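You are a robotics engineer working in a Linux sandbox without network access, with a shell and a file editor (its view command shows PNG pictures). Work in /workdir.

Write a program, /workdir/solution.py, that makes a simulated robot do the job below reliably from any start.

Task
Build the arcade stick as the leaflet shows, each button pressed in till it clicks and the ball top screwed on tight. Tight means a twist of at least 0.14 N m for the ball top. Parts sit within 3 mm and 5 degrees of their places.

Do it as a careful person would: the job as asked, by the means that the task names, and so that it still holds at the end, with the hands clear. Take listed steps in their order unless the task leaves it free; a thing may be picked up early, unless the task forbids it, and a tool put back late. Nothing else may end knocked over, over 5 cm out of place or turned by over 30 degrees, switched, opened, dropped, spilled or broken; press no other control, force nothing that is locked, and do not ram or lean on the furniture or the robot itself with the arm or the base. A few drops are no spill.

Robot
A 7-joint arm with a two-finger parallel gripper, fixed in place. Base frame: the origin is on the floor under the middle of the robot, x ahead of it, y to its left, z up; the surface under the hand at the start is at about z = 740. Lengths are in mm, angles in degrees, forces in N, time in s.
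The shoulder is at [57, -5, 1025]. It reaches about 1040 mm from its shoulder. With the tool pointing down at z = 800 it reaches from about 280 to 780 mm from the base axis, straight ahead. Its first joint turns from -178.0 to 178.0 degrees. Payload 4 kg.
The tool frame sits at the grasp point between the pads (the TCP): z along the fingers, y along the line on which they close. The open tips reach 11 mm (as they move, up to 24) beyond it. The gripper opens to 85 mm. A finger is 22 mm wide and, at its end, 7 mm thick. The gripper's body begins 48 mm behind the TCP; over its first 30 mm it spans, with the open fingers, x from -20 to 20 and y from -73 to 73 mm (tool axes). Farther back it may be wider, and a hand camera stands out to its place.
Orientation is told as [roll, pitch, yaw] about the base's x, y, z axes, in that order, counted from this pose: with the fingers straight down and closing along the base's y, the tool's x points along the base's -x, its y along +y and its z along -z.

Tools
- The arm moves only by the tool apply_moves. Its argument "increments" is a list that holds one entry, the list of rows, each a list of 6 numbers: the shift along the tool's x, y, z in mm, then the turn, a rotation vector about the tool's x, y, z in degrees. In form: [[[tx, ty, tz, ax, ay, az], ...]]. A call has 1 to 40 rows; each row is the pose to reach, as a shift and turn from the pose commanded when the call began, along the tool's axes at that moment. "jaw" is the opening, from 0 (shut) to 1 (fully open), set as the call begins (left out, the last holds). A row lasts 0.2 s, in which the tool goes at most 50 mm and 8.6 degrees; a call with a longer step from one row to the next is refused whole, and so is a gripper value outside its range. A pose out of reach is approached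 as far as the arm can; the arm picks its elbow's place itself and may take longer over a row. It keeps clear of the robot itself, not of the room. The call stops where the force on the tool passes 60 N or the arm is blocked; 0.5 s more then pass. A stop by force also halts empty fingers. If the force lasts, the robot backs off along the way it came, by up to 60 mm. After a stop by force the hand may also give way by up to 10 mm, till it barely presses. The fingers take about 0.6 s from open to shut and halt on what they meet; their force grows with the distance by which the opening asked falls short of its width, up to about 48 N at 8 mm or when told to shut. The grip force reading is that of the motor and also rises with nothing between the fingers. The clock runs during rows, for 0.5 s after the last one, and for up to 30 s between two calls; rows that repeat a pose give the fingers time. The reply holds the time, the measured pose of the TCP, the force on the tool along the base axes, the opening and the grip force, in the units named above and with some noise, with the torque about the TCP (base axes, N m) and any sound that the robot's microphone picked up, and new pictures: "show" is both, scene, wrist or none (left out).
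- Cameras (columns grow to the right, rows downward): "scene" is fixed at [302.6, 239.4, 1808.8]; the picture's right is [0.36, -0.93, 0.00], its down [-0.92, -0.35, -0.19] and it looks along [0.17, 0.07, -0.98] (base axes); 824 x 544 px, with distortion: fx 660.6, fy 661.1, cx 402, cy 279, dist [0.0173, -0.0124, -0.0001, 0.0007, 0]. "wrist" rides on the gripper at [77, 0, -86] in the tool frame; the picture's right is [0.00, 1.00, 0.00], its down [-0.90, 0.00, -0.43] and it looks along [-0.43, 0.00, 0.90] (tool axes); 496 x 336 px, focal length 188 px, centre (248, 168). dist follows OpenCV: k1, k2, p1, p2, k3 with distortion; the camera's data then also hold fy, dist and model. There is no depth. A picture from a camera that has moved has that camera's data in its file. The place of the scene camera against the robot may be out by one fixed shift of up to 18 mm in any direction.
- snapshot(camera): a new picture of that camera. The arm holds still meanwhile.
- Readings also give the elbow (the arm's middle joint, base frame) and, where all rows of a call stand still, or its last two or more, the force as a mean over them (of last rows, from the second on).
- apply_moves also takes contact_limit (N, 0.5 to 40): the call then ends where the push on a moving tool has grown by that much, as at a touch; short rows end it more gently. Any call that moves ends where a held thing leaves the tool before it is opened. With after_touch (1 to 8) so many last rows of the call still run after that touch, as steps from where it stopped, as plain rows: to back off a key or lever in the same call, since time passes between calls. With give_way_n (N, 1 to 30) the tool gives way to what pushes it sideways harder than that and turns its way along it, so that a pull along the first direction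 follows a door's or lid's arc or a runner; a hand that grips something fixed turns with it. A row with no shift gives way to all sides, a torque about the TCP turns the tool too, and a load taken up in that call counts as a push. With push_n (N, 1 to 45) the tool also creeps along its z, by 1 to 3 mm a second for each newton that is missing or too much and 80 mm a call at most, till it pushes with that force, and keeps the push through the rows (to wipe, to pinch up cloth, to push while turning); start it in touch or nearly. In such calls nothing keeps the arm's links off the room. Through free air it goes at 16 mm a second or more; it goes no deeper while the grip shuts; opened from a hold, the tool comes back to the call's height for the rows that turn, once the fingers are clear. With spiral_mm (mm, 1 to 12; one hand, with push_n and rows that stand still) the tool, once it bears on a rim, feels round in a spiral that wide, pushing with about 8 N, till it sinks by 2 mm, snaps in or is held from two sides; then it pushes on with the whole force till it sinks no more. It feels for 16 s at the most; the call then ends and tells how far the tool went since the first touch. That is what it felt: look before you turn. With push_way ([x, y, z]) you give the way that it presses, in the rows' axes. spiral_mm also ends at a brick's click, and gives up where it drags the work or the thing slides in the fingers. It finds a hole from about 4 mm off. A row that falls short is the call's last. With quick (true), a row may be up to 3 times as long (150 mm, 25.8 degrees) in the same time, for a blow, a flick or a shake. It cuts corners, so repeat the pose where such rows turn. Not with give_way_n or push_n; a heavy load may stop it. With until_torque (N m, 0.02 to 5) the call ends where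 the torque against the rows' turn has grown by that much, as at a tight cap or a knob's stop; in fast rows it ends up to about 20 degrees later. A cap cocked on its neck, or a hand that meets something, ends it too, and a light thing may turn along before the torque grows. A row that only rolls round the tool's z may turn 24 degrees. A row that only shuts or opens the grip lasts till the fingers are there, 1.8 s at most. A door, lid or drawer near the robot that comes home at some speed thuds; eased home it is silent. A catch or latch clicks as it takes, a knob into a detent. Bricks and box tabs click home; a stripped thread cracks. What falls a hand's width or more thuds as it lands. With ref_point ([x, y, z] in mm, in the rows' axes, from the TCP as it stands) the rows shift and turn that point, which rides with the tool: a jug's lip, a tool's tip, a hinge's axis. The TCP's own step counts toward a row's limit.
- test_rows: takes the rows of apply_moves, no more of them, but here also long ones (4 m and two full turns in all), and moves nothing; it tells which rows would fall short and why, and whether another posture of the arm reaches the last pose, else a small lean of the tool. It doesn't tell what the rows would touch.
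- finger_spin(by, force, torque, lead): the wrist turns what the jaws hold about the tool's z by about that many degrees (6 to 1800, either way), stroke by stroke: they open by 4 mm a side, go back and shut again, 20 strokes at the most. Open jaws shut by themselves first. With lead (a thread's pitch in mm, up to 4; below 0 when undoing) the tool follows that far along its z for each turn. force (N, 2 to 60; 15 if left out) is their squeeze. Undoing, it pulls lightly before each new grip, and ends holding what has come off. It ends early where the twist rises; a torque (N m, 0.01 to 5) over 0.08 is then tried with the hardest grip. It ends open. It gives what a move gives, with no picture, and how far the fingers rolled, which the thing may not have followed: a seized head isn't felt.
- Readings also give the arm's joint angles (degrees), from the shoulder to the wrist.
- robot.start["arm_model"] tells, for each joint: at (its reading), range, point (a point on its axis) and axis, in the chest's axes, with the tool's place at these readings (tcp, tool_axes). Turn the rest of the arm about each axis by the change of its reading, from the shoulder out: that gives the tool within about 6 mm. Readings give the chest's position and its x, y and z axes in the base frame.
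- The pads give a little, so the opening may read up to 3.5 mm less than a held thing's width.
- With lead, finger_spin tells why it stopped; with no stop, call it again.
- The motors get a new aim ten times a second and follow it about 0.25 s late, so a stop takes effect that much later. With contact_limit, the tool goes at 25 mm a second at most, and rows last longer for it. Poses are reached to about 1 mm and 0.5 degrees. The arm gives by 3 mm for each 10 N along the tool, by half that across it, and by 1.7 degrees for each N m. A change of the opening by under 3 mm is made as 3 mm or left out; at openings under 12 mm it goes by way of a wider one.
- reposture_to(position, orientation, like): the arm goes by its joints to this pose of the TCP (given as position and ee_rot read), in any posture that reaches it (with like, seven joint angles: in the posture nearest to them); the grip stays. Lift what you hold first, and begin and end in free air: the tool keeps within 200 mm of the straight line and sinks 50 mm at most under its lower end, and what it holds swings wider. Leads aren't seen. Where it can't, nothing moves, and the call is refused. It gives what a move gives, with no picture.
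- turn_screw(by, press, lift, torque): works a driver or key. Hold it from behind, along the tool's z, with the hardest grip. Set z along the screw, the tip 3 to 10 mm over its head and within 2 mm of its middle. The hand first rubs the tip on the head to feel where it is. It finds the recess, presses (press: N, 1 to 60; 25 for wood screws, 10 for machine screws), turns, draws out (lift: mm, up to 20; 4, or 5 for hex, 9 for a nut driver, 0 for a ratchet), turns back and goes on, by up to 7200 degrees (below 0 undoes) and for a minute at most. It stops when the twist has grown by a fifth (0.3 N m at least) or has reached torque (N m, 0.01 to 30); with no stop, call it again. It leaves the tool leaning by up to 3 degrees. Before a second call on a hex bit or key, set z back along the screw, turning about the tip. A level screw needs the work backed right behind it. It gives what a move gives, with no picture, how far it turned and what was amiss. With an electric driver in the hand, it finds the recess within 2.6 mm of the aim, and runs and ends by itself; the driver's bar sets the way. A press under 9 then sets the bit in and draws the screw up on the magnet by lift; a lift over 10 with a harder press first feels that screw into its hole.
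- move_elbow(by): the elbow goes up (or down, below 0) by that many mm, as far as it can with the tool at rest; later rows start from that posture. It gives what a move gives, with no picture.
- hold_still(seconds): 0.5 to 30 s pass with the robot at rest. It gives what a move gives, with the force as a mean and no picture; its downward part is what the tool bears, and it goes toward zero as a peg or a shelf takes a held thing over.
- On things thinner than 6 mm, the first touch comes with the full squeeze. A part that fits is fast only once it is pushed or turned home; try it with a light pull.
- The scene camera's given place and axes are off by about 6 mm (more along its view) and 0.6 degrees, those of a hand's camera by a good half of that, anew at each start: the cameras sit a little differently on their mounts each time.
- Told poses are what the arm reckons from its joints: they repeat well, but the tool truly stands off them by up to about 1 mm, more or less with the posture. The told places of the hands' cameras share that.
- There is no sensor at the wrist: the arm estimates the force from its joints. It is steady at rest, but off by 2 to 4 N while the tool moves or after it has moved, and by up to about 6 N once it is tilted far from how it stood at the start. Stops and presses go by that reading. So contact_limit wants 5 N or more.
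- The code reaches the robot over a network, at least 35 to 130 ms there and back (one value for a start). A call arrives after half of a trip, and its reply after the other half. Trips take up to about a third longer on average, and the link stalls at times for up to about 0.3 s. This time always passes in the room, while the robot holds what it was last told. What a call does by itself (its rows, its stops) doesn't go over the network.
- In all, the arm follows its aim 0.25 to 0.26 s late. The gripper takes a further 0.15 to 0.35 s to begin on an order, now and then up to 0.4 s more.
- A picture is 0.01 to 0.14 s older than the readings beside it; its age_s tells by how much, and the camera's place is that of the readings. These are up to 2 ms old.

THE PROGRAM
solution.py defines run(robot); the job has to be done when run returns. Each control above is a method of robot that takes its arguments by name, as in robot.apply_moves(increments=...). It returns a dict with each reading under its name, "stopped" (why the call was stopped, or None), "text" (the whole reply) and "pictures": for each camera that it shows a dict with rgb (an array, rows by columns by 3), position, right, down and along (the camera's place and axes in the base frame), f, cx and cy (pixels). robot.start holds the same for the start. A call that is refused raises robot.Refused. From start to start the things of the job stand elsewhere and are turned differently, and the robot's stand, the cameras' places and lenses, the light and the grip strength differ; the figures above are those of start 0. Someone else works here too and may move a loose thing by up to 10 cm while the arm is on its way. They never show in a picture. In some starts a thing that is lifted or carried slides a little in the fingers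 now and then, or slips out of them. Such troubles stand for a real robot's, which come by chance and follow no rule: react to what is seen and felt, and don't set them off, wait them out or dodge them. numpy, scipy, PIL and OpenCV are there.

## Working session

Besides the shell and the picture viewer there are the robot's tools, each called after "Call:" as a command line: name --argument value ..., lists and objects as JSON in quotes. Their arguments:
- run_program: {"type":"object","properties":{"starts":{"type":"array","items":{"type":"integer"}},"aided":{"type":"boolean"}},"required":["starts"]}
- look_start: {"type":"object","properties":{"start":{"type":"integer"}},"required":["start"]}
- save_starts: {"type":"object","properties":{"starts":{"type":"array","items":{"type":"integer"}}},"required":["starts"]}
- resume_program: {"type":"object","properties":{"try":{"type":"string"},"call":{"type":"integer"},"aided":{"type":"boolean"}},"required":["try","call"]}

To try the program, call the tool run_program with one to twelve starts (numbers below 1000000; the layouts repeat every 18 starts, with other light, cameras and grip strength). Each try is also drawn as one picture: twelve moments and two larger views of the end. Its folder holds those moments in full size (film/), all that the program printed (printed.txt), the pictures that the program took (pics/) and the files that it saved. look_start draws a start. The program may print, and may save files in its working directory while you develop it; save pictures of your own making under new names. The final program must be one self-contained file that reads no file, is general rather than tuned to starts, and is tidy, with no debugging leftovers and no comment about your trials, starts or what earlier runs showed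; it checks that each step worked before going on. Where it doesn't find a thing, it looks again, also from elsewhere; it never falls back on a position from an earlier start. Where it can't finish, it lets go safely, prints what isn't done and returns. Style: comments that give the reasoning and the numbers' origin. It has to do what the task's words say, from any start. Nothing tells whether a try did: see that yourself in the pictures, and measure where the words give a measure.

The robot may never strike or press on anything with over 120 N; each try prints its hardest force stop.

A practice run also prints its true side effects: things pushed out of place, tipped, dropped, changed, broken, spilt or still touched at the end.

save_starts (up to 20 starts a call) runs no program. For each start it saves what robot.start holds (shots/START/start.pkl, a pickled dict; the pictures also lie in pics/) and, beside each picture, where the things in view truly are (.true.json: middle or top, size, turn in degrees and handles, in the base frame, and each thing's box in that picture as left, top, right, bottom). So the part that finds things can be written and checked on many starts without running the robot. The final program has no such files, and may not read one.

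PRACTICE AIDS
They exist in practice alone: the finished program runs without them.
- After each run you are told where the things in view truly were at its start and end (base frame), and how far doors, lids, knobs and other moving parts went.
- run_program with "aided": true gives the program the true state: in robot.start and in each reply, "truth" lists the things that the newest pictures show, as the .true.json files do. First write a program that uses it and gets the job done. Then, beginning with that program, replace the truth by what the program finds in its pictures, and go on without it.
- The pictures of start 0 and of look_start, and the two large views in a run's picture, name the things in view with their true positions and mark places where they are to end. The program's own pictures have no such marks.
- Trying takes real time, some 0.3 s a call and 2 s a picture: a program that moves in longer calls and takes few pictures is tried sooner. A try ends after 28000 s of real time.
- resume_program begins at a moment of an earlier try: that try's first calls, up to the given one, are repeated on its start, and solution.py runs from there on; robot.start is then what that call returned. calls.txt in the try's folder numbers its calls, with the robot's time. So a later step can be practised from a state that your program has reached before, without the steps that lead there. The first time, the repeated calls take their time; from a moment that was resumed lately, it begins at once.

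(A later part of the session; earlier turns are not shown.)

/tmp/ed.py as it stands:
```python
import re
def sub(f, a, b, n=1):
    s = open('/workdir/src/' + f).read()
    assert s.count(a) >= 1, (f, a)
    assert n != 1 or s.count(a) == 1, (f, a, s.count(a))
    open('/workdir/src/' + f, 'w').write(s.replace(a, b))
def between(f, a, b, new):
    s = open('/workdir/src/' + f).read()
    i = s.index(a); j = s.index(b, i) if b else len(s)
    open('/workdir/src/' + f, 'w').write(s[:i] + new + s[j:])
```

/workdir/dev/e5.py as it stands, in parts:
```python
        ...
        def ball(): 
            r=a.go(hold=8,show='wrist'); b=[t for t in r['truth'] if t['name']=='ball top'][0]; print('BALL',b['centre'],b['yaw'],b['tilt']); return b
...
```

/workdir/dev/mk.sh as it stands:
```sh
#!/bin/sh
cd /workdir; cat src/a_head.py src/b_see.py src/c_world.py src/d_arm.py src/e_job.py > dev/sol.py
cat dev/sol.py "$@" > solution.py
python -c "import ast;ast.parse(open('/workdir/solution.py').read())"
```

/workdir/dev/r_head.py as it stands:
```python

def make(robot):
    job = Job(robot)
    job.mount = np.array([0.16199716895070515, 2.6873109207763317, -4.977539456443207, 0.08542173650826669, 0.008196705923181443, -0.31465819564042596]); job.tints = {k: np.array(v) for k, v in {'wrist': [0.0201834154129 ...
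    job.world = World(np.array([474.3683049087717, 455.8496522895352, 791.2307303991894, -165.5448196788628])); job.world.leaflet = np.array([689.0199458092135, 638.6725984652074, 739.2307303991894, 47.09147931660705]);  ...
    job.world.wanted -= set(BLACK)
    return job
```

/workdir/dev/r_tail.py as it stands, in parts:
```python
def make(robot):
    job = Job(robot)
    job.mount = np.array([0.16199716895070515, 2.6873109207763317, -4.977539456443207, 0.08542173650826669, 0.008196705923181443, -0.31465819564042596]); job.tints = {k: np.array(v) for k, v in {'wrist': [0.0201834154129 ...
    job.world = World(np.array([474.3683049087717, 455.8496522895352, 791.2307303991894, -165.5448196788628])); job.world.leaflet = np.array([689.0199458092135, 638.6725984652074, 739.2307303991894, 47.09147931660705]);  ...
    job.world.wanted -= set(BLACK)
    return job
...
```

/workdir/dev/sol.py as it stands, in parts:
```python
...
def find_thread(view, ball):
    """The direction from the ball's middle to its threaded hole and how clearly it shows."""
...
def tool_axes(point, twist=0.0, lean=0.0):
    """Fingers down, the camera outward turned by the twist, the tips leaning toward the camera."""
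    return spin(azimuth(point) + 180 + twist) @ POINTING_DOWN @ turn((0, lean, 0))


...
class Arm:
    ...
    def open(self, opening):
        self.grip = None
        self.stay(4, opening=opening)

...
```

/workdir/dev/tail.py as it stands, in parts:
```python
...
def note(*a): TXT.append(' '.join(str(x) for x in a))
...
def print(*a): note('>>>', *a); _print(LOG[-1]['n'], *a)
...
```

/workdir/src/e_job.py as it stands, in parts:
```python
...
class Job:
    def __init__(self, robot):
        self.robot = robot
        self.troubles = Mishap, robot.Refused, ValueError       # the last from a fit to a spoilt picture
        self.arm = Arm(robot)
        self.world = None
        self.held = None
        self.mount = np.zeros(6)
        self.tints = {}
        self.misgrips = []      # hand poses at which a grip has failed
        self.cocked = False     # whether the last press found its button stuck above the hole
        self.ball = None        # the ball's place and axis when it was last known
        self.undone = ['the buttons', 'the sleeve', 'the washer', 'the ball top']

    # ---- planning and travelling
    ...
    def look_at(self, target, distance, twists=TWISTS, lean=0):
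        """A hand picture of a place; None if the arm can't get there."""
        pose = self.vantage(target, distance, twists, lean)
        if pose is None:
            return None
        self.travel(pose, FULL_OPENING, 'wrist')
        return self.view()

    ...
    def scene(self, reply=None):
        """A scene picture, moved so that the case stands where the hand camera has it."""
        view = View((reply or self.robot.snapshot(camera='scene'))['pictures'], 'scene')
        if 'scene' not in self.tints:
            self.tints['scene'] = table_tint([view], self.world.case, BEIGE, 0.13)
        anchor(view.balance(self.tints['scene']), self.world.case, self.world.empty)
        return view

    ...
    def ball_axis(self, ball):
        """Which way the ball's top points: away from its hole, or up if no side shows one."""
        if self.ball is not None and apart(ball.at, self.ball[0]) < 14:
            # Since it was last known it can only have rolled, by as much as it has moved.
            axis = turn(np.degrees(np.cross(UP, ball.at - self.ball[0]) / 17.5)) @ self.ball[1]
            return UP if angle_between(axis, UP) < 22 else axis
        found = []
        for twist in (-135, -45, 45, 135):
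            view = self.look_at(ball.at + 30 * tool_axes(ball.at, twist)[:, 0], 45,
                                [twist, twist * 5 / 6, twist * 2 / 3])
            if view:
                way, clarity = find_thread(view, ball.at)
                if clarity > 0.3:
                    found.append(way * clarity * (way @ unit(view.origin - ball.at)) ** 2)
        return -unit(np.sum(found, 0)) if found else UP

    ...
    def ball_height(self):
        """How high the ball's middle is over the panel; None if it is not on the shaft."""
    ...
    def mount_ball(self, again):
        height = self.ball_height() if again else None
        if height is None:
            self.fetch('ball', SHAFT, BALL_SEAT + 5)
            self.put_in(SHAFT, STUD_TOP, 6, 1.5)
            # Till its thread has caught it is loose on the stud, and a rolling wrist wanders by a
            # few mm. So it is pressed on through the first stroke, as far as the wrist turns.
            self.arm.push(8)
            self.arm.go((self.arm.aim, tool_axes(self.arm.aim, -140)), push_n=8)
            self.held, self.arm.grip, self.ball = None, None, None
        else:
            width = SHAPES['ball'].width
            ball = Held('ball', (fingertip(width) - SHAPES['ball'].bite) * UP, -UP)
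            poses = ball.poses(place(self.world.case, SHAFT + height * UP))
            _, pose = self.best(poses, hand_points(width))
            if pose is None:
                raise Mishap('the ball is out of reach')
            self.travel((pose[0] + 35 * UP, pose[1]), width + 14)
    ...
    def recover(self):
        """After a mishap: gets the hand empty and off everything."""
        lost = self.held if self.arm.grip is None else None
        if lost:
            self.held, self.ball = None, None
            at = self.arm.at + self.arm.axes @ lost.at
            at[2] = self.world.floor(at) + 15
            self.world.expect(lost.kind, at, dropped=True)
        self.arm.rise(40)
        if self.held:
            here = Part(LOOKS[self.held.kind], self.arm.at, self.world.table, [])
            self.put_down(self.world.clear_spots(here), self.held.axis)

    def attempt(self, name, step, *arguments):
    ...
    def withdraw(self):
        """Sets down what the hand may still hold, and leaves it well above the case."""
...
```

View /tmp/m.png

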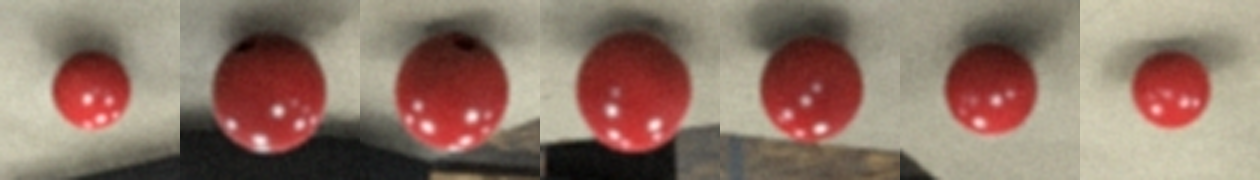

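```bash
cd /workdir && cat > /tmp/e1.py <<'E'
import sys; sys.path.insert(0,'/tmp')
from ed import *
sub('e_job.py',"""        found = []
        for twist in (-135, -45, 45, 135):
            view = self.look_at(ball.at + 30 * tool_axes(ball.at, twist)[:, 0], 45,
                                [twist, twist * 5 / 6, twist * 2 / 3])
            if view:
                way, clarity = find_thread(view, ball.at)
                if clarity > 0.3:
""","""        # A ball that has fallen can rest with its hole slanting down. Only low views show that, and
        # in them the ball's shaded underside has a clarity of 0.3 by itself.
        widest, sides, lean, least = (135, 7, -35, 0.42) if self.ball_in_doubt else (105, 4, 0, 0.3)
        found = []
        for twist in np.linspace(-widest, widest, sides):
            view = self.look_at(ball.at + 30 * tool_axes(ball.at, twist, lean)[:, 0], 45, [twist], lean)
            if view:
                way, clarity = find_thread(view, ball.at)
                if clarity > least:
""")
sub('e_job.py',"""        self.ball = None        # the ball's place and axis when it was last known
""","""        self.ball = None        # the ball's place and axis when it was last known
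        self.ball_in_doubt = False
""")
sub('e_job.py',"""        height = self.ball_height() if again else None
""","""        self.ball, self.ball_in_doubt = None, again
        height = self.ball_height() if again else None
""")
sub('e_job.py',"self.held, self.arm.grip, self.ball = None, None, None","self.held, self.arm.grip = None, None")
sub('e_job.py',"""            self.held, self.ball = None, None
""","""            self.held = None
""")
E
./py /tmp/e1.py; cat dev/r_head.py > dev/r_tail.py; cat >> dev/r_tail.py <<'E'
def _run(robot):
    job = make(robot)
    job.world.note(job.scene())
    job.attempt('the ball top', lambda again: job.mount_ball(True))
    job.withdraw()
E
sh dev/mk.sh dev/tail.py dev/r_tail.py
```

```text
(no output)
```

Call:
resume_program --try "037_start1000" --call 299 --aided true

```text
start 1000: the program ran to its end; ended at 954 s after 45 calls; force stops 0; side effects: none; picture: runs/039_start1000/film.png
truly, at the start (base frame, mm): arcade stick case middle [474.0, 456.0, 784.0], turned -166.0 degrees; shaft sleeve middle [145.0, 691.0, 753.0], turned 61.0 degrees; dust washer middle [369.0, 740.0, 762.0], turned -49.0 degrees; red button middle [862.0, 285.0, 752.0], turned -69.0 degrees; yellow button middle [771.0, 161.0, 752.0], turned 176.0 degrees; green button middle [769.0, 471.0, 752.0], turned 40.0 degrees; blue button middle [711.0, 76.0, 752.0], turned 46.0 degrees; green button middle [791.0, 363.0, 752.0], turned -5.0 degrees; blue button middle [571.0, 227.0, 752.0], turned 50.0 degrees; red button middle [652.0, 123.0, 752.0], turned 2.0 degrees; yellow button middle [685.0, 373.0, 752.0], turned -159.0 degrees; white button middle [248.0, 667.0, 752.0], turned 43.0 degrees; white button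 middle [161.0, 774.0, 752.0], turned -99.0 degrees; white button middle [314.0, 595.0, 752.0], turned 92.0 degrees; ball top middle [236.0, 518.0, 757.0], turned -163.0 degrees
truly, at the end (base frame, mm): arcade stick case middle [474.0, 456.0, 784.0], turned -166.0 degrees; dust washer middle [560.0, 491.0, 793.0], turned -66.0 degrees; red button middle [407.0, 464.0, 787.0], turned 31.0 degrees; yellow button middle [369.0, 461.0, 787.0], turned 134.0 degrees; green button middle [418.0, 423.0, 787.0], turned 94.0 degrees; blue button middle [444.0, 473.0, 787.0], turned 103.0 degrees; green button middle [476.0, 496.0, 787.0], turned 29.0 degrees; blue button middle [379.0, 420.0, 787.0], turned 64.0 degrees; red button middle [487.0, 455.0, 787.0], turned 44.0 degrees; yellow button middle [454.0, 433.0, 787.0], turned -115.0 degrees; white button middle [431.0, 371.0, 787.0], turned 16.0 degrees; white button middle [394.0, 362.0, 787.0], turned -152.0 degrees; white button middle [468.0, 380.0, 787.0], turned 71.0 degrees; ball top middle [560.0, 491.0, 836.0], turned 102.0 degrees; peg block middle [369.0, 740.0, 752.0], turned -49.0 degrees; leaflet middle [754.0, 710.0, 873.0], turned -44.0 degrees
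```

```bash
cd /workdir && grep "^[A-Z>]" runs/039_start1000/log.txt | grep -v TRACK | cut -c1-200; grep "mount_ball" runs/039_start1000/log.txt | tail -12 | cut -c1-200
```

```text
BALL_HEIGHT None
FIT_PART ball [531.2 249.8 755.7] [0. 0. 1.] views 1 misfit 0.21 lead 0.23 TRUE ball top d=[-0.2  0.2  1.3] tilt 54 yaw 69.0
FIND_THREAD az -115 el -32 0.29
FIND_THREAD az -34 el -37 0.66
FIND_THREAD az -34 el -35 0.59
FIND_THREAD az 17 el -34 0.27
FIND_THREAD az 77 el -27 0.21
FIND_THREAD az 119 el -35 0.29
FIND_THREAD az 168 el -31 0.26
BALL_AXIS az 146 tilt 54 TRUE ball top d=[-0.2  0.2  1.3] tilt 54 yaw 69.0
LOOK_AGAIN ball [531.4 249.4 755.7] TRUE ball top d=[-0.4  0.6  1.3] tilt 54 yaw 69.0
GRIP ball r 533 [-62.1  13.3   7. ]
FIT_PART ball [531.  249.9 755.7] [0. 0. 1.] views 1 misfit 0.21 lead 0.22 TRUE ball top d=[0.  0.1 1.3] tilt 0 yaw 97.0
BALL_AXIS az 0 tilt 0 TRUE ball top d=[0.  0.1 1.3] tilt 0 yaw 97.0
LOOK_AGAIN ball [531.1 249.6 755.7] TRUE ball top d=[-0.1  0.4  1.3] tilt 0 yaw 97.0
GRIP ball r 533 [0. 0. 0.]
LINE_UP Held(kind='ball', at=array([-0.1,  0. , 16. ]), axis=array([ 0., -0., -1.])) [-14.9  -0.1   0.2] HELD [538.8 477.7 857.7] TRUE ball top d=[-0.8  0.3  1.3] tilt 0 yaw 99.0
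BALL_HEIGHT 43.66650470920263
  4 669.8 mount_ball/ball_height/look_at_shaft/travel [521.3, 513.1, 853.2] F [0.4, -0.7, 0.4] w 85.1 q [-15, 39, 25, 78, 88]  
  33 735.5 mount_ball/put_in/line_up/travel [538.8, 477.7, 873.7] F [0.8, 0.0, -0.2] w 34.6 q [-13, 39, 12, 81, -19]  
  34 736.7 <lambda>/mount_ball/put_in/travel [560.1, 489.9, 866.8] F [0.1, -1.7, 0.6] w 34.6 q [-13, 26, 12, 87, -17]  
  35 738.2 mount_ball/put_in/feel/go [560.6, 490.2, 856.8] F [2.3, -2.7, 4.7] w 34.6 q [-13, 29, 12, 84, -18]  
  36 739.6 <lambda>/mount_ball/push/stay [560.6, 490.1, 856.8] F [1.8, -3.5, 7.2] w 34.6 q [-13, 30, 12, 84, -18]  
  37 743.3 <lambda>/mount_ball/go [560.8, 490.3, 856.3] F [-0.9, -4.1, 6.4] w 34.6 q [5, 27, -5, 86, -138]  
  38 804.3 <lambda>/mount_ball [560.5, 489.1, 855.4] F [0.9, 0.3, 1.1] w 48.6 q [15, 27, -14, 87, -156]  {'fingers rolled': 740.0}
  39 866.0 <lambda>/mount_ball [560.4, 489.4, 853.7] F [1.5, 0.1, 0.2] w 48.6 q [17, 27, -16, 87, -156]  {'fingers rolled': 720.0}
  40 930.8 <lambda>/mount_ball [560.8, 489.9, 853.1] F [1.4, -0.6, -0.2] w 48.6 q [-4, 27, 2, 86, -10] the twist at the wrist rose to the torque asked for {'fingers rolled': 553.0}
  41 942.8 <lambda>/mount_ball [560.7, 489.9, 853.5] F [1.5, -1.1, 0.4] w 49.3 q [-3, 27, 2, 86, -13] the twist at the wrist rose to the torque asked for {'fingers rolled': 2.0}
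  42 943.9 <lambda>/mount_ball/rise/go [560.6, 489.8, 898.1] F [1.3, -1.6, 0.2] w 49.3 q [-3, 20, 2, 94, -13]  
  43 948.3 mount_ball/ball_height/look_at_shaft/travel [582.3, 450.6, 853.1] F [1.7, -0.6, 0.8] w 85.1 q [4, 39, -16, 78, -92]  
```

```bash
cd /workdir && sh dev/mk.sh && cp solution.py dev/clean_v2.py && awk 'length>105' solution.py; grep -n "def mount_ball" -A46 solution.py; tail -3 solution.py
```

```text
1702:    def mount_ball(self, again):
1703-        self.ball, self.ball_in_doubt = None, again
1704-        height = self.ball_height() if again else None
1705-        if height is None:
1706-            self.fetch('ball', SHAFT, BALL_SEAT + 5)
1707-            self.put_in(SHAFT, STUD_TOP, 6, 1.5)
1708-            # Till its thread has caught it is loose on the stud, and a rolling wrist wanders by a
1709-            # few mm. So it is pressed on through the first stroke, as far as the wrist turns.
1710-            self.arm.push(8)
1711-            self.arm.go((self.arm.aim, tool_axes(self.arm.aim, -140)), push_n=8)
1712-            self.held, self.arm.grip = None, None
1713-        else:
1714-            width = SHAPES['ball'].width
1715-            ball = Held('ball', (fingertip(width) - SHAPES['ball'].bite) * UP, -UP)
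1716-            poses = ball.poses(place(self.world.case, SHAFT + height * UP))
1717-            _, pose = self.best(poses, hand_points(width))
1718-            if pose is None:
1719-                raise Mishap('the ball is out of reach')
1720-            self.travel((pose[0] + 35 * UP, pose[1]), width + 14)
1721-            self.arm.feel(pose)
1722-        # The thread has a pitch of 1 mm and takes six turns; a call does about two. The ball is
1723-        # tight once a fresh grip meets the torque at once.
1724-        for _ in range(8):
1725-            reply = self.robot.finger_spin(by=1800, force=20, torque=BALL_TORQUE, lead=1.0)
1726-            self.arm.take(reply)
1727-            if self.arm.opening < 20:
1728-                raise Mishap('the ball has come off')
1729-            if 'torque' in str(reply['stopped']) and abs(reply['fingers rolled']) < 15:
1730-                break
1731-        else:
1732-            raise Mishap('the ball does not get tight')
1733-        self.arm.rise(45)
1734-        height = self.ball_height()
1735-        if height is None or height > BALL_SEAT + 2.5:
1736-            raise Mishap('the ball is not screwed home')
1737-
1738-    # ---- the whole
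1739-
1740-    def recover(self):
1741-        """After a mishap: gets the hand empty and off everything."""
1742-        lost = self.held if self.arm.grip is None else None
1743-        if lost:
1744-            self.held = None
1745-            at = self.arm.at + self.arm.axes @ lost.at
1746-            at[2] = self.world.floor(at) + 15
1747-            self.world.expect(lost.kind, at, dropped=True)
1748-        self.arm.rise(40)
        print(f'Stopped: {trouble}.')
    job.withdraw()
    print(f'Not done: {", ".join(job.undone)}.' if job.undone else 'The arcade stick is built.')
```

Call:
run_program --starts '[1012,1013,1014,1015,1016,1017,1018,1019,1020,1021,1022,1023]'

```text
start 1012: the program ran to its end; ended at 735 s after 256 calls; force stops 0; side effects: none; picture: runs/040_start1012/film.png
truly, at the start (base frame, mm): arcade stick case middle [502.0, 389.0, 784.0], turned -45.0 degrees; shaft sleeve middle [140.0, 570.0, 753.0], turned 104.0 degrees; dust washer middle [318.0, 615.0, 762.0], turned -45.0 degrees; red button middle [598.0, 187.0, 752.0], turned -36.0 degrees; yellow button middle [668.0, 237.0, 752.0], turned -28.0 degrees; green button middle [819.0, 185.0, 752.0], turned 74.0 degrees; blue button middle [359.0, 328.0, 752.0], turned -163.0 degrees; green button middle [796.0, 125.0, 752.0], turned -147.0 degrees; blue button middle [602.0, 77.0, 752.0], turned 134.0 degrees; red button middle [753.0, 32.0, 752.0], turned -127.0 degrees; yellow button middle [680.0, 136.0, 752.0], turned 8.0 degrees; white button middle [638.0, 482.0, 752.0], turned 45.0 degrees; white button middle [443.0, 624.0, 752.0], turned -81.0 degrees; white button middle [198.0, 593.0, 752.0], turned -144.0 degrees; ball top middle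 [314.0, 535.0, 757.0], turned -48.0 degrees; peg block middle [318.0, 615.0, 752.0], turned -45.0 degrees
truly, at the end (base frame, mm): arcade stick case middle [502.0, 389.0, 784.0], turned -45.0 degrees; shaft sleeve middle [429.0, 445.0, 805.0], turned 79.0 degrees; dust washer middle [429.0, 446.0, 793.0], turned -65.0 degrees; red button middle [496.0, 400.0, 787.0], turned 4.0 degrees; yellow button middle [532.0, 384.0, 787.0], turned -42.0 degrees; green button middle [559.0, 357.0, 787.0], turned 47.0 degrees; blue button middle [582.0, 326.0, 787.0], turned 127.0 degrees; green button middle [467.0, 371.0, 787.0], turned -109.0 degrees; blue button middle [503.0, 354.0, 787.0], turned 140.0 degrees; red button middle [530.0, 328.0, 787.0], turned 138.0 degrees; yellow button middle [552.0, 296.0, 787.0], turned 89.0 degrees; white button middle [571.0, 422.0, 787.0], turned 51.0 degrees; white button middle [598.0, 395.0, 787.0], turned -145.0 degrees; white button middle [624.0, 369.0, 787.0], turned 132.0 degrees; ball top middle [429.0, 446.0, 836.0], turned -43.0 degrees; leaflet middle [711.0, 623.0, 873.0], turned -42.0 degrees
The arcade stick is built.

start 1013: the program ran to its end; ended at 818 s after 276 calls; force stops 0; side effects: none; picture: runs/040_start1013/film.png
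truly, at the start (base frame, mm): arcade stick case middle [409.0, 369.0, 784.0], turned 138.0 degrees; shaft sleeve middle [296.0, 701.0, 753.0], turned 143.0 degrees; dust washer middle [283.0, 651.0, 762.0], turned -45.0 degrees; red button middle [669.0, 199.0, 752.0], turned 134.0 degrees; yellow button middle [616.0, 411.0, 752.0], turned -91.0 degrees; green button middle [538.0, 516.0, 752.0], turned 60.0 degrees; blue button middle [790.0, 363.0, 752.0], turned 160.0 degrees; green button middle [857.0, 192.0, 752.0], turned -80.0 degrees; blue button middle [592.0, 238.0, 752.0], turned 66.0 degrees; red button middle [555.0, 185.0, 752.0], turned 116.0 degrees; yellow button middle [615.0, 158.0, 752.0], turned 153.0 degrees; white button middle [269.0, 825.0, 752.0], turned 126.0 degrees; white button middle [157.0, 640.0, 752.0], turned -60.0 degrees; white button middle [197.0, 583.0, 752.0], turned 166.0 degrees; ball top middle [291.0, 556.0, 757.0], turned -46.0 degrees; peg block middle [283.0, 651.0, 752.0], turned -45.0 degrees
truly, at the end (base frame, mm): arcade stick case middle [408.0, 369.0, 784.0], turned 138.0 degrees; dust washer middle [485.0, 318.0, 793.0], turned -76.0 degrees; red button middle [377.0, 429.0, 787.0], turned -146.0 degrees; yellow button middle [378.0, 372.0, 787.0], turned -121.0 degrees; green button middle [349.0, 398.0, 787.0], turned 124.0 degrees; blue button middle [406.0, 404.0, 787.0], turned 136.0 degrees; green button middle [443.0, 390.0, 787.0], turned -21.0 degrees; blue button middle [325.0, 427.0, 787.0], turned 149.0 degrees; red button middle [415.0, 358.0, 787.0], turned 141.0 degrees; yellow button middle [353.0, 459.0, 787.0], turned -132.0 degrees; white button middle [285.0, 382.0, 787.0], turned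 -169.0 degrees; white button middle [314.0, 357.0, 787.0], turned -28.0 degrees; white button middle [342.0, 332.0, 787.0], turned 134.0 degrees; ball top middle [485.0, 317.0, 836.0], turned -38.0 degrees; peg block middle [283.0, 651.0, 752.0], turned -45.0 degrees
The arcade stick is built.

start 1014: the program ran to its end; ended at 766 s after 257 calls; force stops 0; side effects: none; picture: runs/040_start1014/film.png
truly, at the start (base frame, mm): arcade stick case middle [546.0, 337.0, 784.0], turned 31.0 degrees; shaft sleeve middle [171.0, 512.0, 753.0], turned 98.0 degrees; dust washer middle [352.0, 539.0, 762.0], turned -51.0 degrees; red button middle [788.0, 337.0, 752.0], turned -27.0 degrees; yellow button middle [741.0, 195.0, 752.0], turned 128.0 degrees; green button middle [822.0, 220.0, 752.0], turned 70.0 degrees; blue button middle [704.0, 105.0, 752.0], turned -56.0 degrees; green button middle [555.0, 91.0, 752.0], turned 124.0 degrees; blue button middle [773.0, 141.0, 752.0], turned -41.0 degrees; red button middle [625.0, 144.0, 752.0], turned 83.0 degrees; yellow button middle [763.0, 60.0, 752.0], turned 72.0 degrees; white button middle [392.0, 656.0, 752.0], turned -70.0 degrees; white button middle [535.0, 572.0, 752.0], turned -74.0 degrees; white button middle [250.0, 423.0, 752.0], turned 16.0 degrees; ball top middle [196.0, 565.0, 757.0], turned -143.0 degrees; peg block middle [352.0, 539.0, 752.0], turned -51.0 degrees
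truly, at the end (base frame, mm): arcade stick case middle [481.0, 356.0, 784.0], turned 30.0 degrees; shaft sleeve middle [407.0, 299.0, 805.0], turned 66.0 degrees; dust washer middle [406.0, 299.0, 793.0], turned -67.0 degrees; red button middle [547.0, 366.0, 787.0], turned 9.0 degrees; yellow button middle [493.0, 384.0, 787.0], turned 150.0 degrees; green button middle [490.0, 317.0, 787.0], turned 129.0 degrees; blue button middle [562.0, 417.0, 787.0], turned -26.0 degrees; green button middle [526.0, 403.0, 787.0], turned 159.0 degrees; blue button middle [515.0, 347.0, 787.0], turned 29.0 degrees; red button middle [468.0, 353.0, 787.0], turned 105.0 degrees; yellow button middle [583.0, 380.0, 787.0], turned 152.0 degrees; white button middle [532.0, 468.0, 787.0], turned -91.0 degrees; white button middle [466.0, 430.0, 787.0], turned -94.0 degrees; white button middle [499.0, 449.0, 787.0], turned -4.0 degrees; ball top middle [407.0, 299.0, 836.0], turned -173.0 degrees; peg block middle [352.0, 539.0, 752.0], turned -51.0 degrees
The arcade stick is built.

start 1015: the program ran to its end; ended at 779 s after 262 calls; force stops 0; side effects: none; picture: runs/040_start1015/film.png
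truly, at the start (base frame, mm): arcade stick case middle [396.0, 354.0, 784.0], turned -45.0 degrees; shaft sleeve middle [547.0, 393.0, 753.0], turned -120.0 degrees; dust washer middle [244.0, 643.0, 762.0], turned -49.0 degrees; red button middle [630.0, 202.0, 752.0], turned 74.0 degrees; yellow button middle [561.0, 90.0, 752.0], turned -5.0 degrees; green button middle [324.0, 195.0, 752.0], turned 130.0 degrees; blue button middle [457.0, 97.0, 752.0], turned 65.0 degrees; green button middle [220.0, 303.0, 752.0], turned 98.0 degrees; blue button middle [503.0, 186.0, 752.0], turned -137.0 degrees; red button middle [367.0, 146.0, 752.0], turned -29.0 degrees; yellow button middle [652.0, 389.0, 752.0], turned 106.0 degrees; white button middle [168.0, 462.0, 752.0], turned -53.0 degrees; white button middle [102.0, 450.0, 752.0], turned -12.0 degrees; white button middle [467.0, 564.0, 752.0], turned 139.0 degrees; ball top middle [46.0, 535.0, 757.0], turned 134.0 degrees; leaflet middle [701.0, 549.0, 873.0], turned -47.0 degrees
truly, at the end (base frame, mm): arcade stick case middle [396.0, 353.0, 784.0], turned -45.0 degrees; shaft sleeve middle [323.0, 410.0, 805.0], turned -94.0 degrees; dust washer middle [322.0, 410.0, 793.0], turned -63.0 degrees; red button middle [423.0, 292.0, 787.0], turned 53.0 degrees; yellow button middle [446.0, 261.0, 787.0], turned 76.0 degrees; green button middle [453.0, 321.0, 787.0], turned 79.0 degrees; blue button middle [396.0, 319.0, 787.0], turned 68.0 degrees; green button middle [360.0, 335.0, 787.0], turned 85.0 degrees; blue button middle [475.0, 290.0, 787.0], turned -145.0 degrees; red button middle [390.0, 365.0, 787.0], turned -9.0 degrees; yellow button middle [426.0, 348.0, 787.0], turned 108.0 degrees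; white button middle [491.0, 360.0, 787.0], turned -139.0 degrees; white button middle [518.0, 333.0, 787.0], turned -108.0 degrees; white button middle [464.0, 386.0, 787.0], turned 120.0 degrees; ball top middle [322.0, 410.0, 836.0], turned 105.0 degrees; leaflet middle [701.0, 549.0, 873.0], turned -47.0 degrees
button 3 (white): the fingers missed the white part
The arcade stick is built.

start 1016: the program ran to its end; ended at 865 s after 305 calls; force stops 0; side effects: none; picture: runs/040_start1016/film.png
truly, at the start (base frame, mm): arcade stick case middle [480.0, -80.0, 784.0], turned -90.0 degrees; shaft sleeve middle [596.0, 129.0, 753.0], turned 23.0 degrees; dust washer middle [473.0, 187.0, 762.0], turned -79.0 degrees; red button middle [556.0, -388.0, 752.0], turned -153.0 degrees; yellow button middle [394.0, -386.0, 752.0], turned -160.0 degrees; green button middle [330.0, -417.0, 752.0], turned 160.0 degrees; blue button middle [357.0, -502.0, 752.0], turned 114.0 degrees; green button middle [474.0, -295.0, 752.0], turned -71.0 degrees; blue button middle [482.0, -472.0, 752.0], turned 37.0 degrees; red button middle [624.0, -149.0, 752.0], turned -104.0 degrees; yellow button middle [335.0, -188.0, 752.0], turned 107.0 degrees; white button middle [649.0, -50.0, 752.0], turned -19.0 degrees; white button middle [688.0, 195.0, 752.0], turned -60.0 degrees; white button middle [351.0, 252.0, 752.0], turned 104.0 degrees; ball top middle [325.0, 137.0, 757.0], turned -101.0 degrees; peg block middle [473.0, 187.0, 752.0], turned -79.0 degrees
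truly, at the end (base frame, mm): arcade stick case middle [479.0, -80.0, 784.0], turned -90.0 degrees; shaft sleeve middle [467.0, 12.0, 805.0], turned 13.0 degrees; dust washer middle [467.0, 12.0, 793.0], turned -101.0 degrees; red button middle [483.0, -68.0, 787.0], turned -130.0 degrees; yellow button middle [449.0, -181.0, 787.0], turned -63.0 degrees; green button middle [441.0, -68.0, 787.0], turned -156.0 degrees; blue button middle [455.0, -105.0, 787.0], turned 142.0 degrees; green button middle [497.0, -144.0, 787.0], turned -95.0 degrees; blue button middle [491.0, -182.0, 787.0], turned 19.0 degrees; red button middle [455.0, -143.0, 787.0], turned -136.0 degrees; yellow button middle [497.0, -106.0, 787.0], turned 70.0 degrees; white button middle [551.0, -106.0, 787.0], turned -77.0 degrees; white button middle [551.0, -144.0, 787.0], turned 164.0 degrees; white button middle [551.0, -182.0, 787.0], turned 4.0 degrees; ball top middle [468.0, 12.0, 836.0], turned -124.0 degrees; peg block middle [473.0, 187.0, 752.0], turned -79.0 degrees
The arcade stick is built.

start 1017: the program ran to its end; ended at 778 s after 264 calls; force stops 0; side effects: none; picture: runs/040_start1017/film.png
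truly, at the start (base frame, mm): arcade stick case middle [436.0, 380.0, 784.0], turned 53.0 degrees; shaft sleeve middle [208.0, 577.0, 753.0], turned -70.0 degrees; dust washer middle [212.0, 690.0, 762.0], turned -34.0 degrees; red button middle [611.0, 320.0, 752.0], turned 139.0 degrees; yellow button middle [722.0, 241.0, 752.0], turned 62.0 degrees; green button middle [637.0, 58.0, 752.0], turned -115.0 degrees; blue button middle [531.0, 159.0, 752.0], turned -48.0 degrees; green button middle [568.0, 215.0, 752.0], turned -59.0 degrees; blue button middle [473.0, 191.0, 752.0], turned -135.0 degrees; red button middle [644.0, 203.0, 752.0], turned 134.0 degrees; yellow button middle [584.0, 139.0, 752.0], turned 127.0 degrees; white button middle [368.0, 537.0, 752.0], turned -99.0 degrees; white button middle [84.0, 599.0, 752.0], turned 136.0 degrees; white button middle [435.0, 720.0, 752.0], turned 166.0 degrees; ball top middle [65.0, 671.0, 757.0], turned -130.0 degrees
truly, at the end (base frame, mm): arcade stick case middle [489.0, 420.0, 784.0], turned 52.0 degrees; shaft sleeve middle [441.0, 340.0, 805.0], turned -108.0 degrees; dust washer middle [442.0, 340.0, 793.0], turned -97.0 degrees; red button middle [478.0, 413.0, 787.0], turned -169.0 degrees; yellow button middle [575.0, 481.0, 787.0], turned 50.0 degrees; green button middle [511.0, 388.0, 787.0], turned -129.0 degrees; blue button middle [523.0, 425.0, 787.0], turned 38.0 degrees; green button middle [514.0, 481.0, 787.0], turned -30.0 degrees; blue button middle [542.0, 507.0, 787.0], turned -123.0 degrees; red button middle [547.0, 455.0, 787.0], turned -154.0 degrees; yellow button middle [490.0, 451.0, 787.0], turned 158.0 degrees; white button middle [448.0, 485.0, 787.0],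 turned -114.0 degrees; white button middle [495.0, 544.0, 787.0], turned 107.0 degrees; white button middle [471.0, 514.0, 787.0], turned 152.0 degrees; ball top middle [441.0, 341.0, 836.0], turned -180.0 degrees; leaflet middle [796.0, 624.0, 873.0], turned -53.0 degrees
the survey: the leaflet could not be read
The arcade stick is built.

start 1018: the program ran to its end; ended at 836 s after 283 calls; force stops 0; side effects: none; picture: runs/040_start1018/film.png
truly, at the start (base frame, mm): arcade stick case middle [474.0, 456.0, 784.0], turned -166.0 degrees; shaft sleeve middle [145.0, 691.0, 753.0], turned 61.0 degrees; dust washer middle [369.0, 740.0, 762.0], turned -49.0 degrees; red button middle [862.0, 285.0, 752.0], turned -69.0 degrees; yellow button middle [771.0, 161.0, 752.0], turned 176.0 degrees; green button middle [769.0, 471.0, 752.0], turned 40.0 degrees; blue button middle [711.0, 76.0, 752.0], turned 46.0 degrees; green button middle [791.0, 363.0, 752.0], turned -5.0 degrees; blue button middle [571.0, 227.0, 752.0], turned 50.0 degrees; red button middle [652.0, 123.0, 752.0], turned 2.0 degrees; yellow button middle [685.0, 373.0, 752.0], turned -159.0 degrees; white button middle [248.0, 667.0, 752.0], turned 43.0 degrees; white button middle [161.0, 774.0, 752.0], turned -99.0 degrees; white button middle [314.0, 595.0, 752.0], turned 92.0 degrees; ball top middle [236.0, 518.0, 757.0], turned -163.0 degrees
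truly, at the end (base frame, mm): arcade stick case middle [474.0, 456.0, 784.0], turned -166.0 degrees; dust washer middle [560.0, 491.0, 793.0], turned -69.0 degrees; red button middle [407.0, 464.0, 787.0], turned 107.0 degrees; yellow button middle [369.0, 461.0, 787.0], turned 138.0 degrees; green button middle [418.0, 423.0, 787.0], turned 82.0 degrees; blue button middle [444.0, 473.0, 787.0], turned 106.0 degrees; green button middle [477.0, 496.0, 787.0], turned 25.0 degrees; blue button middle [379.0, 420.0, 787.0], turned 57.0 degrees; red button middle [487.0, 455.0, 787.0], turned 36.0 degrees; yellow button middle [454.0, 433.0, 787.0], turned -125.0 degrees; white button middle [431.0, 371.0, 787.0], turned 21.0 degrees; white button middle [394.0, 362.0, 787.0], turned -169.0 degrees; white button middle [468.0, 380.0, 787.0], turned 70.0 degrees; ball top middle [561.0, 491.0, 836.0], turned -179.0 degrees; peg block middle [369.0, 740.0, 752.0], turned -49.0 degrees; leaflet middle [753.0, 709.0, 873.0], turned -44.0 degrees
button 10 (red): the part did not get down to the table
The arcade stick is built.

start 1019: the program ran to its end; ended at 812 s after 288 calls; force stops 0; side effects: none; picture: runs/040_start1019/film.png
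truly, at the start (base frame, mm): arcade stick case middle [360.0, 389.0, 784.0], turned -45.0 degrees; shaft sleeve middle [232.0, 518.0, 753.0], turned -111.0 degrees; dust washer middle [217.0, 685.0, 762.0], turned -6.0 degrees; red button middle [532.0, 192.0, 752.0], turned 74.0 degrees; yellow button middle [597.0, 315.0, 752.0], turned -82.0 degrees; green button middle [648.0, 11.0, 752.0], turned 164.0 degrees; blue button middle [691.0, 168.0, 752.0], turned -7.0 degrees; green button middle [472.0, 107.0, 752.0], turned 23.0 degrees; blue button middle [348.0, 187.0, 752.0], turned -20.0 degrees; red button middle [598.0, 59.0, 752.0], turned -6.0 degrees; yellow button middle [641.0, 243.0, 752.0], turned -164.0 degrees; white button middle [272.0, 255.0, 752.0], turned 83.0 degrees; white button middle [44.0, 657.0, 752.0], turned -52.0 degrees; white button middle [135.0, 560.0, 752.0], turned -175.0 degrees; ball top middle [129.0, 765.0, 756.0], turned 31.0 degrees; peg block middle [217.0, 685.0, 752.0], turned -6.0 degrees
truly, at the end (base frame, mm): arcade stick case middle [360.0, 389.0, 784.0], turned -45.0 degrees; shaft sleeve middle [287.0, 445.0, 805.0], turned -178.0 degrees; dust washer middle [287.0, 444.0, 793.0], turned -23.0 degrees; red button middle [355.0, 400.0, 787.0], turned 111.0 degrees; yellow button middle [391.0, 384.0, 787.0], turned -106.0 degrees; green button middle [325.0, 371.0, 787.0], turned -145.0 degrees; blue button middle [361.0, 354.0, 787.0], turned -7.0 degrees; green button middle [418.0, 357.0, 787.0], turned -14.0 degrees; blue button middle [440.0, 326.0, 787.0], turned 52.0 degrees; red button middle [388.0, 328.0, 787.0], turned 77.0 degrees; yellow button middle [411.0, 297.0, 787.0], turned -104.0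 degrees; white button middle [429.0, 422.0, 787.0], turned 81.0 degrees; white button middle [483.0, 369.0, 787.0], turned -151.0 degrees; white button middle [456.0, 396.0, 787.0], turned 89.0 degrees; ball top middle [287.0, 446.0, 836.0], turned 24.0 degrees; leaflet middle [579.0, 583.0, 873.0], turned -42.0 degrees
The arcade stick is built.

start 1020: the program ran to its end; ended at 825 s after 375 calls; force stops 0; side effects: as button on the floor; picture: runs/040_start1020/film.png
truly, at the start (base frame, mm): arcade stick case middle [496.0, 366.0, 784.0], turned -63.0 degrees; shaft sleeve middle [169.0, 622.0, 753.0], turned 143.0 degrees; dust washer middle [291.0, 606.0, 762.0], turned -30.0 degrees; red button middle [845.0, 191.0, 752.0], turned 149.0 degrees; yellow button middle [599.0, 155.0, 752.0], turned 43.0 degrees; green button middle [730.0, 247.0, 752.0], turned -149.0 degrees; blue button middle [862.0, 95.0, 752.0], turned 70.0 degrees; green button middle [648.0, 51.0, 752.0], turned -108.0 degrees; blue button middle [854.0, 300.0, 752.0], turned 40.0 degrees; red button middle [770.0, 140.0, 752.0], turned -95.0 degrees; yellow button middle [646.0, 200.0, 752.0], turned 136.0 degrees; white button middle [459.0, 770.0, 752.0], turned 0.0 degrees; white button middle [231.0, 736.0, 752.0], turned 48.0 degrees; white button middle [448.0, 621.0, 752.0], turned -100.0 degrees; ball top middle [397.0, 660.0, 757.0], turned 169.0 degrees; peg block middle [291.0, 606.0, 752.0], turned -30.0 degrees
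truly, at the end (base frame, mm): arcade stick case middle [496.0, 366.0, 784.0], turned -63.0 degrees; shaft sleeve middle [169.0, 622.0, 753.0], turned 143.0 degrees; dust washer middle [291.0, 606.0, 762.0], turned -30.0 degrees; red button middle [845.0, 191.0, 752.0], turned 149.0 degrees; yellow button middle [599.0, 155.0, 752.0], turned 43.0 degrees; green button middle [540.0, 318.0, 787.0], turned -82.0 degrees; blue button middle [552.0, 281.0, 787.0], turned 124.0 degrees; green button middle [456.0, 359.0, 787.0], turned -74.0 degrees; red button middle [494.0, 378.0, 787.0], turned -62.0 degrees; yellow button middle [523.0, 351.0, 787.0], turned 103.0 degrees; white button middle [588.0, 342.0, 787.0], turned -29.0 degrees; white button middle [606.0, 308.0, 787.0], turned 48.0 degrees; white button middle [571.0, 376.0, 787.0], turned -128.0 degrees; ball top middle [397.0, 660.0, 757.0], turned 169.0 degrees; leaflet middle [733.0, 594.0, 873.0], turned -55.0 degrees; peg block middle [291.0, 606.0, 752.0], turned -30.0 degrees
button 9 (blue): no blue part is to be seen
button 9 (blue): no blue part is to be seen
button 9 (blue): no blue part is to be seen
button 9 (blue): no blue part is to be seen
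button 9 (blue): no blue part is to be seen
button 9 (blue): no blue part is to be seen
button 9 (blue): no blue part is to be seen
button 9 (blue): no blue part is to be seen
Stopped: button 9 (blue) failed 8 times.
Not done: button 9 (blue), button 10 (red), button 11 (yellow), the sleeve, the washer, the ball top.

start 1021: the program ran to its end; ended at 833 s after 279 calls; force stops 0; side effects: none; picture: runs/040_start1021/film.png
truly, at the start (base frame, mm): arcade stick case middle [502.0, 460.0, 784.0], turned -45.0 degrees; shaft sleeve middle [177.0, 685.0, 753.0], turned -153.0 degrees; dust washer middle [314.0, 672.0, 762.0], turned -47.0 degrees; red button middle [678.0, 136.0, 752.0], turned -170.0 degrees; yellow button middle [612.0, 584.0, 752.0], turned 15.0 degrees; green button middle [490.0, 253.0, 752.0], turned 95.0 degrees; blue button middle [702.0, 72.0, 752.0], turned 49.0 degrees; green button middle [789.0, 315.0, 752.0], turned 146.0 degrees; blue button middle [670.0, 338.0, 752.0], turned 101.0 degrees; red button middle [574.0, 187.0, 752.0], turned 130.0 degrees; yellow button middle [662.0, 513.0, 752.0], turned -30.0 degrees; white button middle [543.0, 648.0, 752.0], turned -170.0 degrees; white button middle [422.0, 695.0, 752.0], turned 177.0 degrees; white button middle [304.0, 557.0, 752.0], turned 174.0 degrees; ball top middle [344.0, 757.0, 757.0], turned 128.0 degrees
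truly, at the end (base frame, mm): arcade stick case middle [502.0, 460.0, 784.0], turned -45.0 degrees; dust washer middle [429.0, 516.0, 793.0], turned -56.0 degrees; red button middle [529.0, 399.0, 787.0], turned 167.0 degrees; yellow button middle [532.0, 455.0, 787.0], turned -16.0 degrees; green button middle [559.0, 428.0, 787.0], turned 50.0 degrees; blue button middle [582.0, 397.0, 787.0], turned 144.0 degrees; green button middle [466.0, 442.0, 787.0], turned 166.0 degrees; blue button middle [502.0, 426.0, 787.0], turned 117.0 degrees; red button middle [496.0, 471.0, 787.0], turned 157.0 degrees; yellow button middle [552.0, 368.0, 787.0], turned 20.0 degrees; white button middle [570.0, 494.0, 787.0], turned -180.0 degrees; white button middle [597.0, 467.0, 787.0], turned 174.0 degrees; white button middle [624.0, 440.0, 787.0], turned 68.0 degrees; ball top middle [428.0, 517.0, 836.0], turned 139.0 degrees; peg block middle [314.0, 672.0, 752.0], turned -47.0 degrees; leaflet middle [812.0, 627.0, 873.0], turned -38.0 degrees
The arcade stick is built.

start 1022: the program ran to its end; ended at 824 s after 288 calls; force stops 0; side effects: none; picture: runs/040_start1022/film.png
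truly, at the start (base frame, mm): arcade stick case middle [396.0, 424.0, 784.0], turned -45.0 degrees; shaft sleeve middle [107.0, 665.0, 753.0], turned 27.0 degrees; dust washer middle [235.0, 672.0, 762.0], turned -56.0 degrees; red button middle [464.0, 157.0, 752.0], turned -128.0 degrees; yellow button middle [284.0, 312.0, 752.0], turned 179.0 degrees; green button middle [728.0, 371.0, 752.0], turned -169.0 degrees; blue button middle [348.0, 256.0, 752.0], turned 109.0 degrees; green button middle [565.0, 293.0, 752.0], turned 58.0 degrees; blue button middle [669.0, 420.0, 752.0], turned -111.0 degrees; red button middle [702.0, 120.0, 752.0], turned 154.0 degrees; yellow button middle [632.0, 268.0, 752.0], turned -128.0 degrees; white button middle [152.0, 551.0, 752.0], turned 179.0 degrees; white button middle [233.0, 374.0, 752.0], turned 126.0 degrees; white button middle [135.0, 483.0, 752.0], turned 43.0 degrees; ball top middle [229.0, 841.0, 756.0], turned 128.0 degrees
truly, at the end (base frame, mm): arcade stick case middle [396.0, 425.0, 784.0], turned -45.0 degrees; dust washer middle [323.0, 482.0, 793.0], turned -72.0 degrees; red button middle [390.0, 436.0, 787.0], turned -92.0 degrees; yellow button middle [426.0, 420.0, 787.0], turned 125.0 degrees; green button middle [361.0, 406.0, 787.0], turned -139.0 degrees; blue button middle [476.0, 361.0, 787.0], turned 165.0 degrees; green button middle [453.0, 393.0, 787.0], turned 150.0 degrees; blue button middle [397.0, 390.0, 787.0], turned -132.0 degrees; red button middle [423.0, 363.0, 787.0], turned 54.0 degrees; yellow button middle [446.0, 332.0, 787.0], turned -66.0 degrees; white button middle [518.0, 404.0, 787.0], turned 90.0 degrees; white button middle [465.0, 458.0, 787.0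], turned 109.0 degrees; white button middle [492.0, 431.0, 787.0], turned -47.0 degrees; ball top middle [323.0, 481.0, 836.0], turned 75.0 degrees; leaflet middle [554.0, 740.0, 873.0], turned -50.0 degrees; peg block middle [235.0, 672.0, 752.0], turned -56.0 degrees
The arcade stick is built.

start 1023: the program ran to its end; ended at 749 s after 252 calls; force stops 0; side effects: none; picture: runs/040_start1023/film.png
truly, at the start (base frame, mm): arcade stick case middle [537.0, 354.0, 784.0], turned -45.0 degrees; shaft sleeve middle [261.0, 463.0, 753.0], turned 74.0 degrees; dust washer middle [389.0, 586.0, 762.0], turned -48.0 degrees; red button middle [572.0, 100.0, 752.0], turned 102.0 degrees; yellow button middle [778.0, 229.0, 752.0], turned -118.0 degrees; green button middle [756.0, 109.0, 752.0], turned -132.0 degrees; blue button middle [590.0, 523.0, 752.0], turned 82.0 degrees; green button middle [669.0, 35.0, 752.0], turned 36.0 degrees; blue button middle [637.0, 138.0, 752.0], turned -1.0 degrees; red button middle [796.0, -17.0, 752.0], turned -54.0 degrees; yellow button middle [863.0, 74.0, 752.0], turned 53.0 degrees; white button middle [316.0, 512.0, 752.0], turned 137.0 degrees; white button middle [538.0, 617.0, 752.0], turned 119.0 degrees; white button middle [422.0, 716.0, 752.0], turned -57.0 degrees; ball top middle [232.0, 646.0, 757.0], turned 13.0 degrees
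truly, at the end (base frame, mm): arcade stick case middle [537.0, 354.0, 784.0], turned -45.0 degrees; shaft sleeve middle [464.0, 411.0, 805.0], turned 45.0 degrees; dust washer middle [464.0, 411.0, 793.0], turned -63.0 degrees; red button middle [532.0, 365.0, 787.0], turned 126.0 degrees; yellow button middle [568.0, 349.0, 787.0], turned -130.0 degrees; green button middle [595.0, 322.0, 787.0], turned -156.0 degrees; blue button middle [617.0, 291.0, 787.0], turned 5.0 degrees; green button middle [502.0, 335.0, 787.0], turned 61.0 degrees; blue button middle [538.0, 319.0, 787.0], turned -6.0 degrees; red button middle [565.0, 292.0, 787.0], turned 34.0 degrees; yellow button middle [587.0, 261.0, 787.0], turned 33.0 degrees; white button middle [633.0, 360.0, 787.0], turned 59.0 degrees; white button middle [606.0, 387.0, 787.0], turned 93.0 degrees; white button middle [660.0, 333.0, 787.0], turned -119.0 degrees; ball top middle [464.0, 410.0, 836.0], turned -6.0 degrees; peg block middle [389.0, 586.0, 752.0], turned -48.0 degrees
The arcade stick is built.
```

View /workdir/runs/040_start1020/film.png

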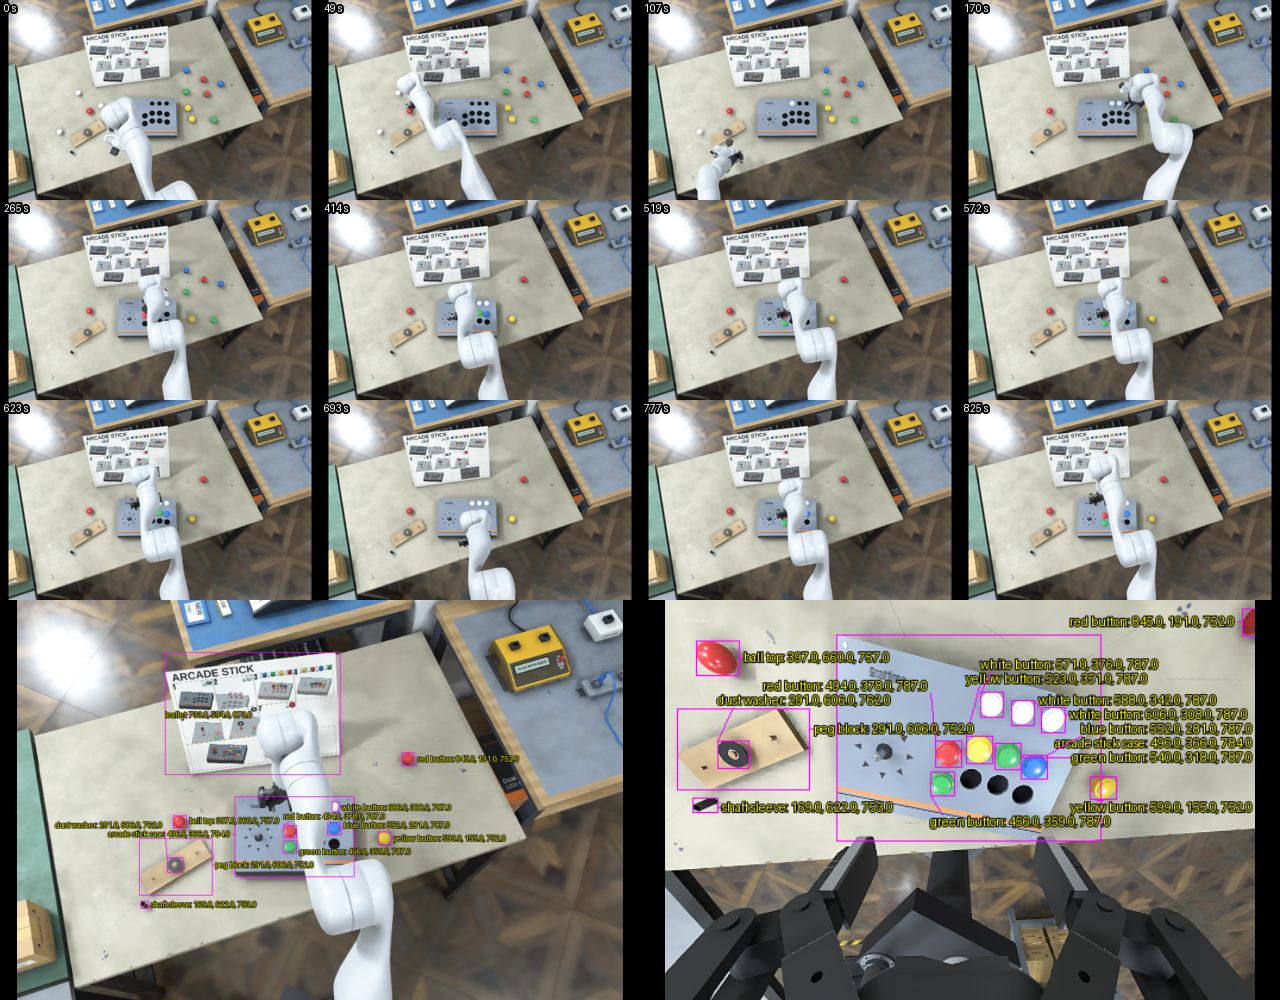

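```bash
cd /workdir && ./py - <<'E'
import json,glob
import numpy as np
for f in sorted(glob.glob('/workdir/runs/040_start1020/pics/*.json'))[28:62]:
    p=json.load(open(f)); o=np.array(p['position']); a=np.array(p['along'])
    print(f.split('/')[-1][:9], o.round().astype(int), (o+a*(758-o[2])/a[2]).round().astype(int)[:2], end=' | ')
E
```

```text
120_wrist [525 406 935] [476 361] | 132_wrist [721 225 913] [650 201] | 133_wrist [719 225 906] [652 202] | 139_wrist [573 337 927] [495 357] | 151_wrist [804 274 912] [734 248] | 152_wrist [793 269 914] [739 249] | 158_wrist [542 359 935] [539 293] | 169_wrist [862 305 930] [857 303] | 171_wrist [788 180 864] [853 296] | 174_wrist [878 309 929] [877 308] | 185_wrist [616  36 906] [546  31] | 187_wrist [893  97 928] [865  94] | 188_wrist [770 193 868] [859  98] | 189_wrist [898  99 926] [882  97] | 195_wrist [557 290 949] [549 275] | 207_wrist [723  59 913] [650  52] | 208_wrist [724  57 907] [653  51] | 214_wrist [497 390 927] [432 340] | 224_scene [  91  136 2117] [586 383] | 225_wrist [599 343 965] [516 290] | 226_wrist [563 422 994] [478 349] | 227_scene [  91  136 2117] [586 383] | 228_wrist [599 343 964] [516 291] | 229_wrist [670 246 993] [564 203] | 230_wrist [ 802  299 1003] [731 271] | 231_wrist [ 672  513 1003] [613 464] | 232_wrist [ 483  678 1002] [442 612] | 233_wrist [407 556 995] [348 460] | 234_wrist [313 403 994] [252 307] | 235_wrist [427 305 995] [339 233] | 236_scene [  91  136 2117] [586 383] | 237_wrist [502 179 995] [399 135] | 238_wrist [716  44 994] [603  37] | 239_wrist [ 860   54 1003] [782  50] | 
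```

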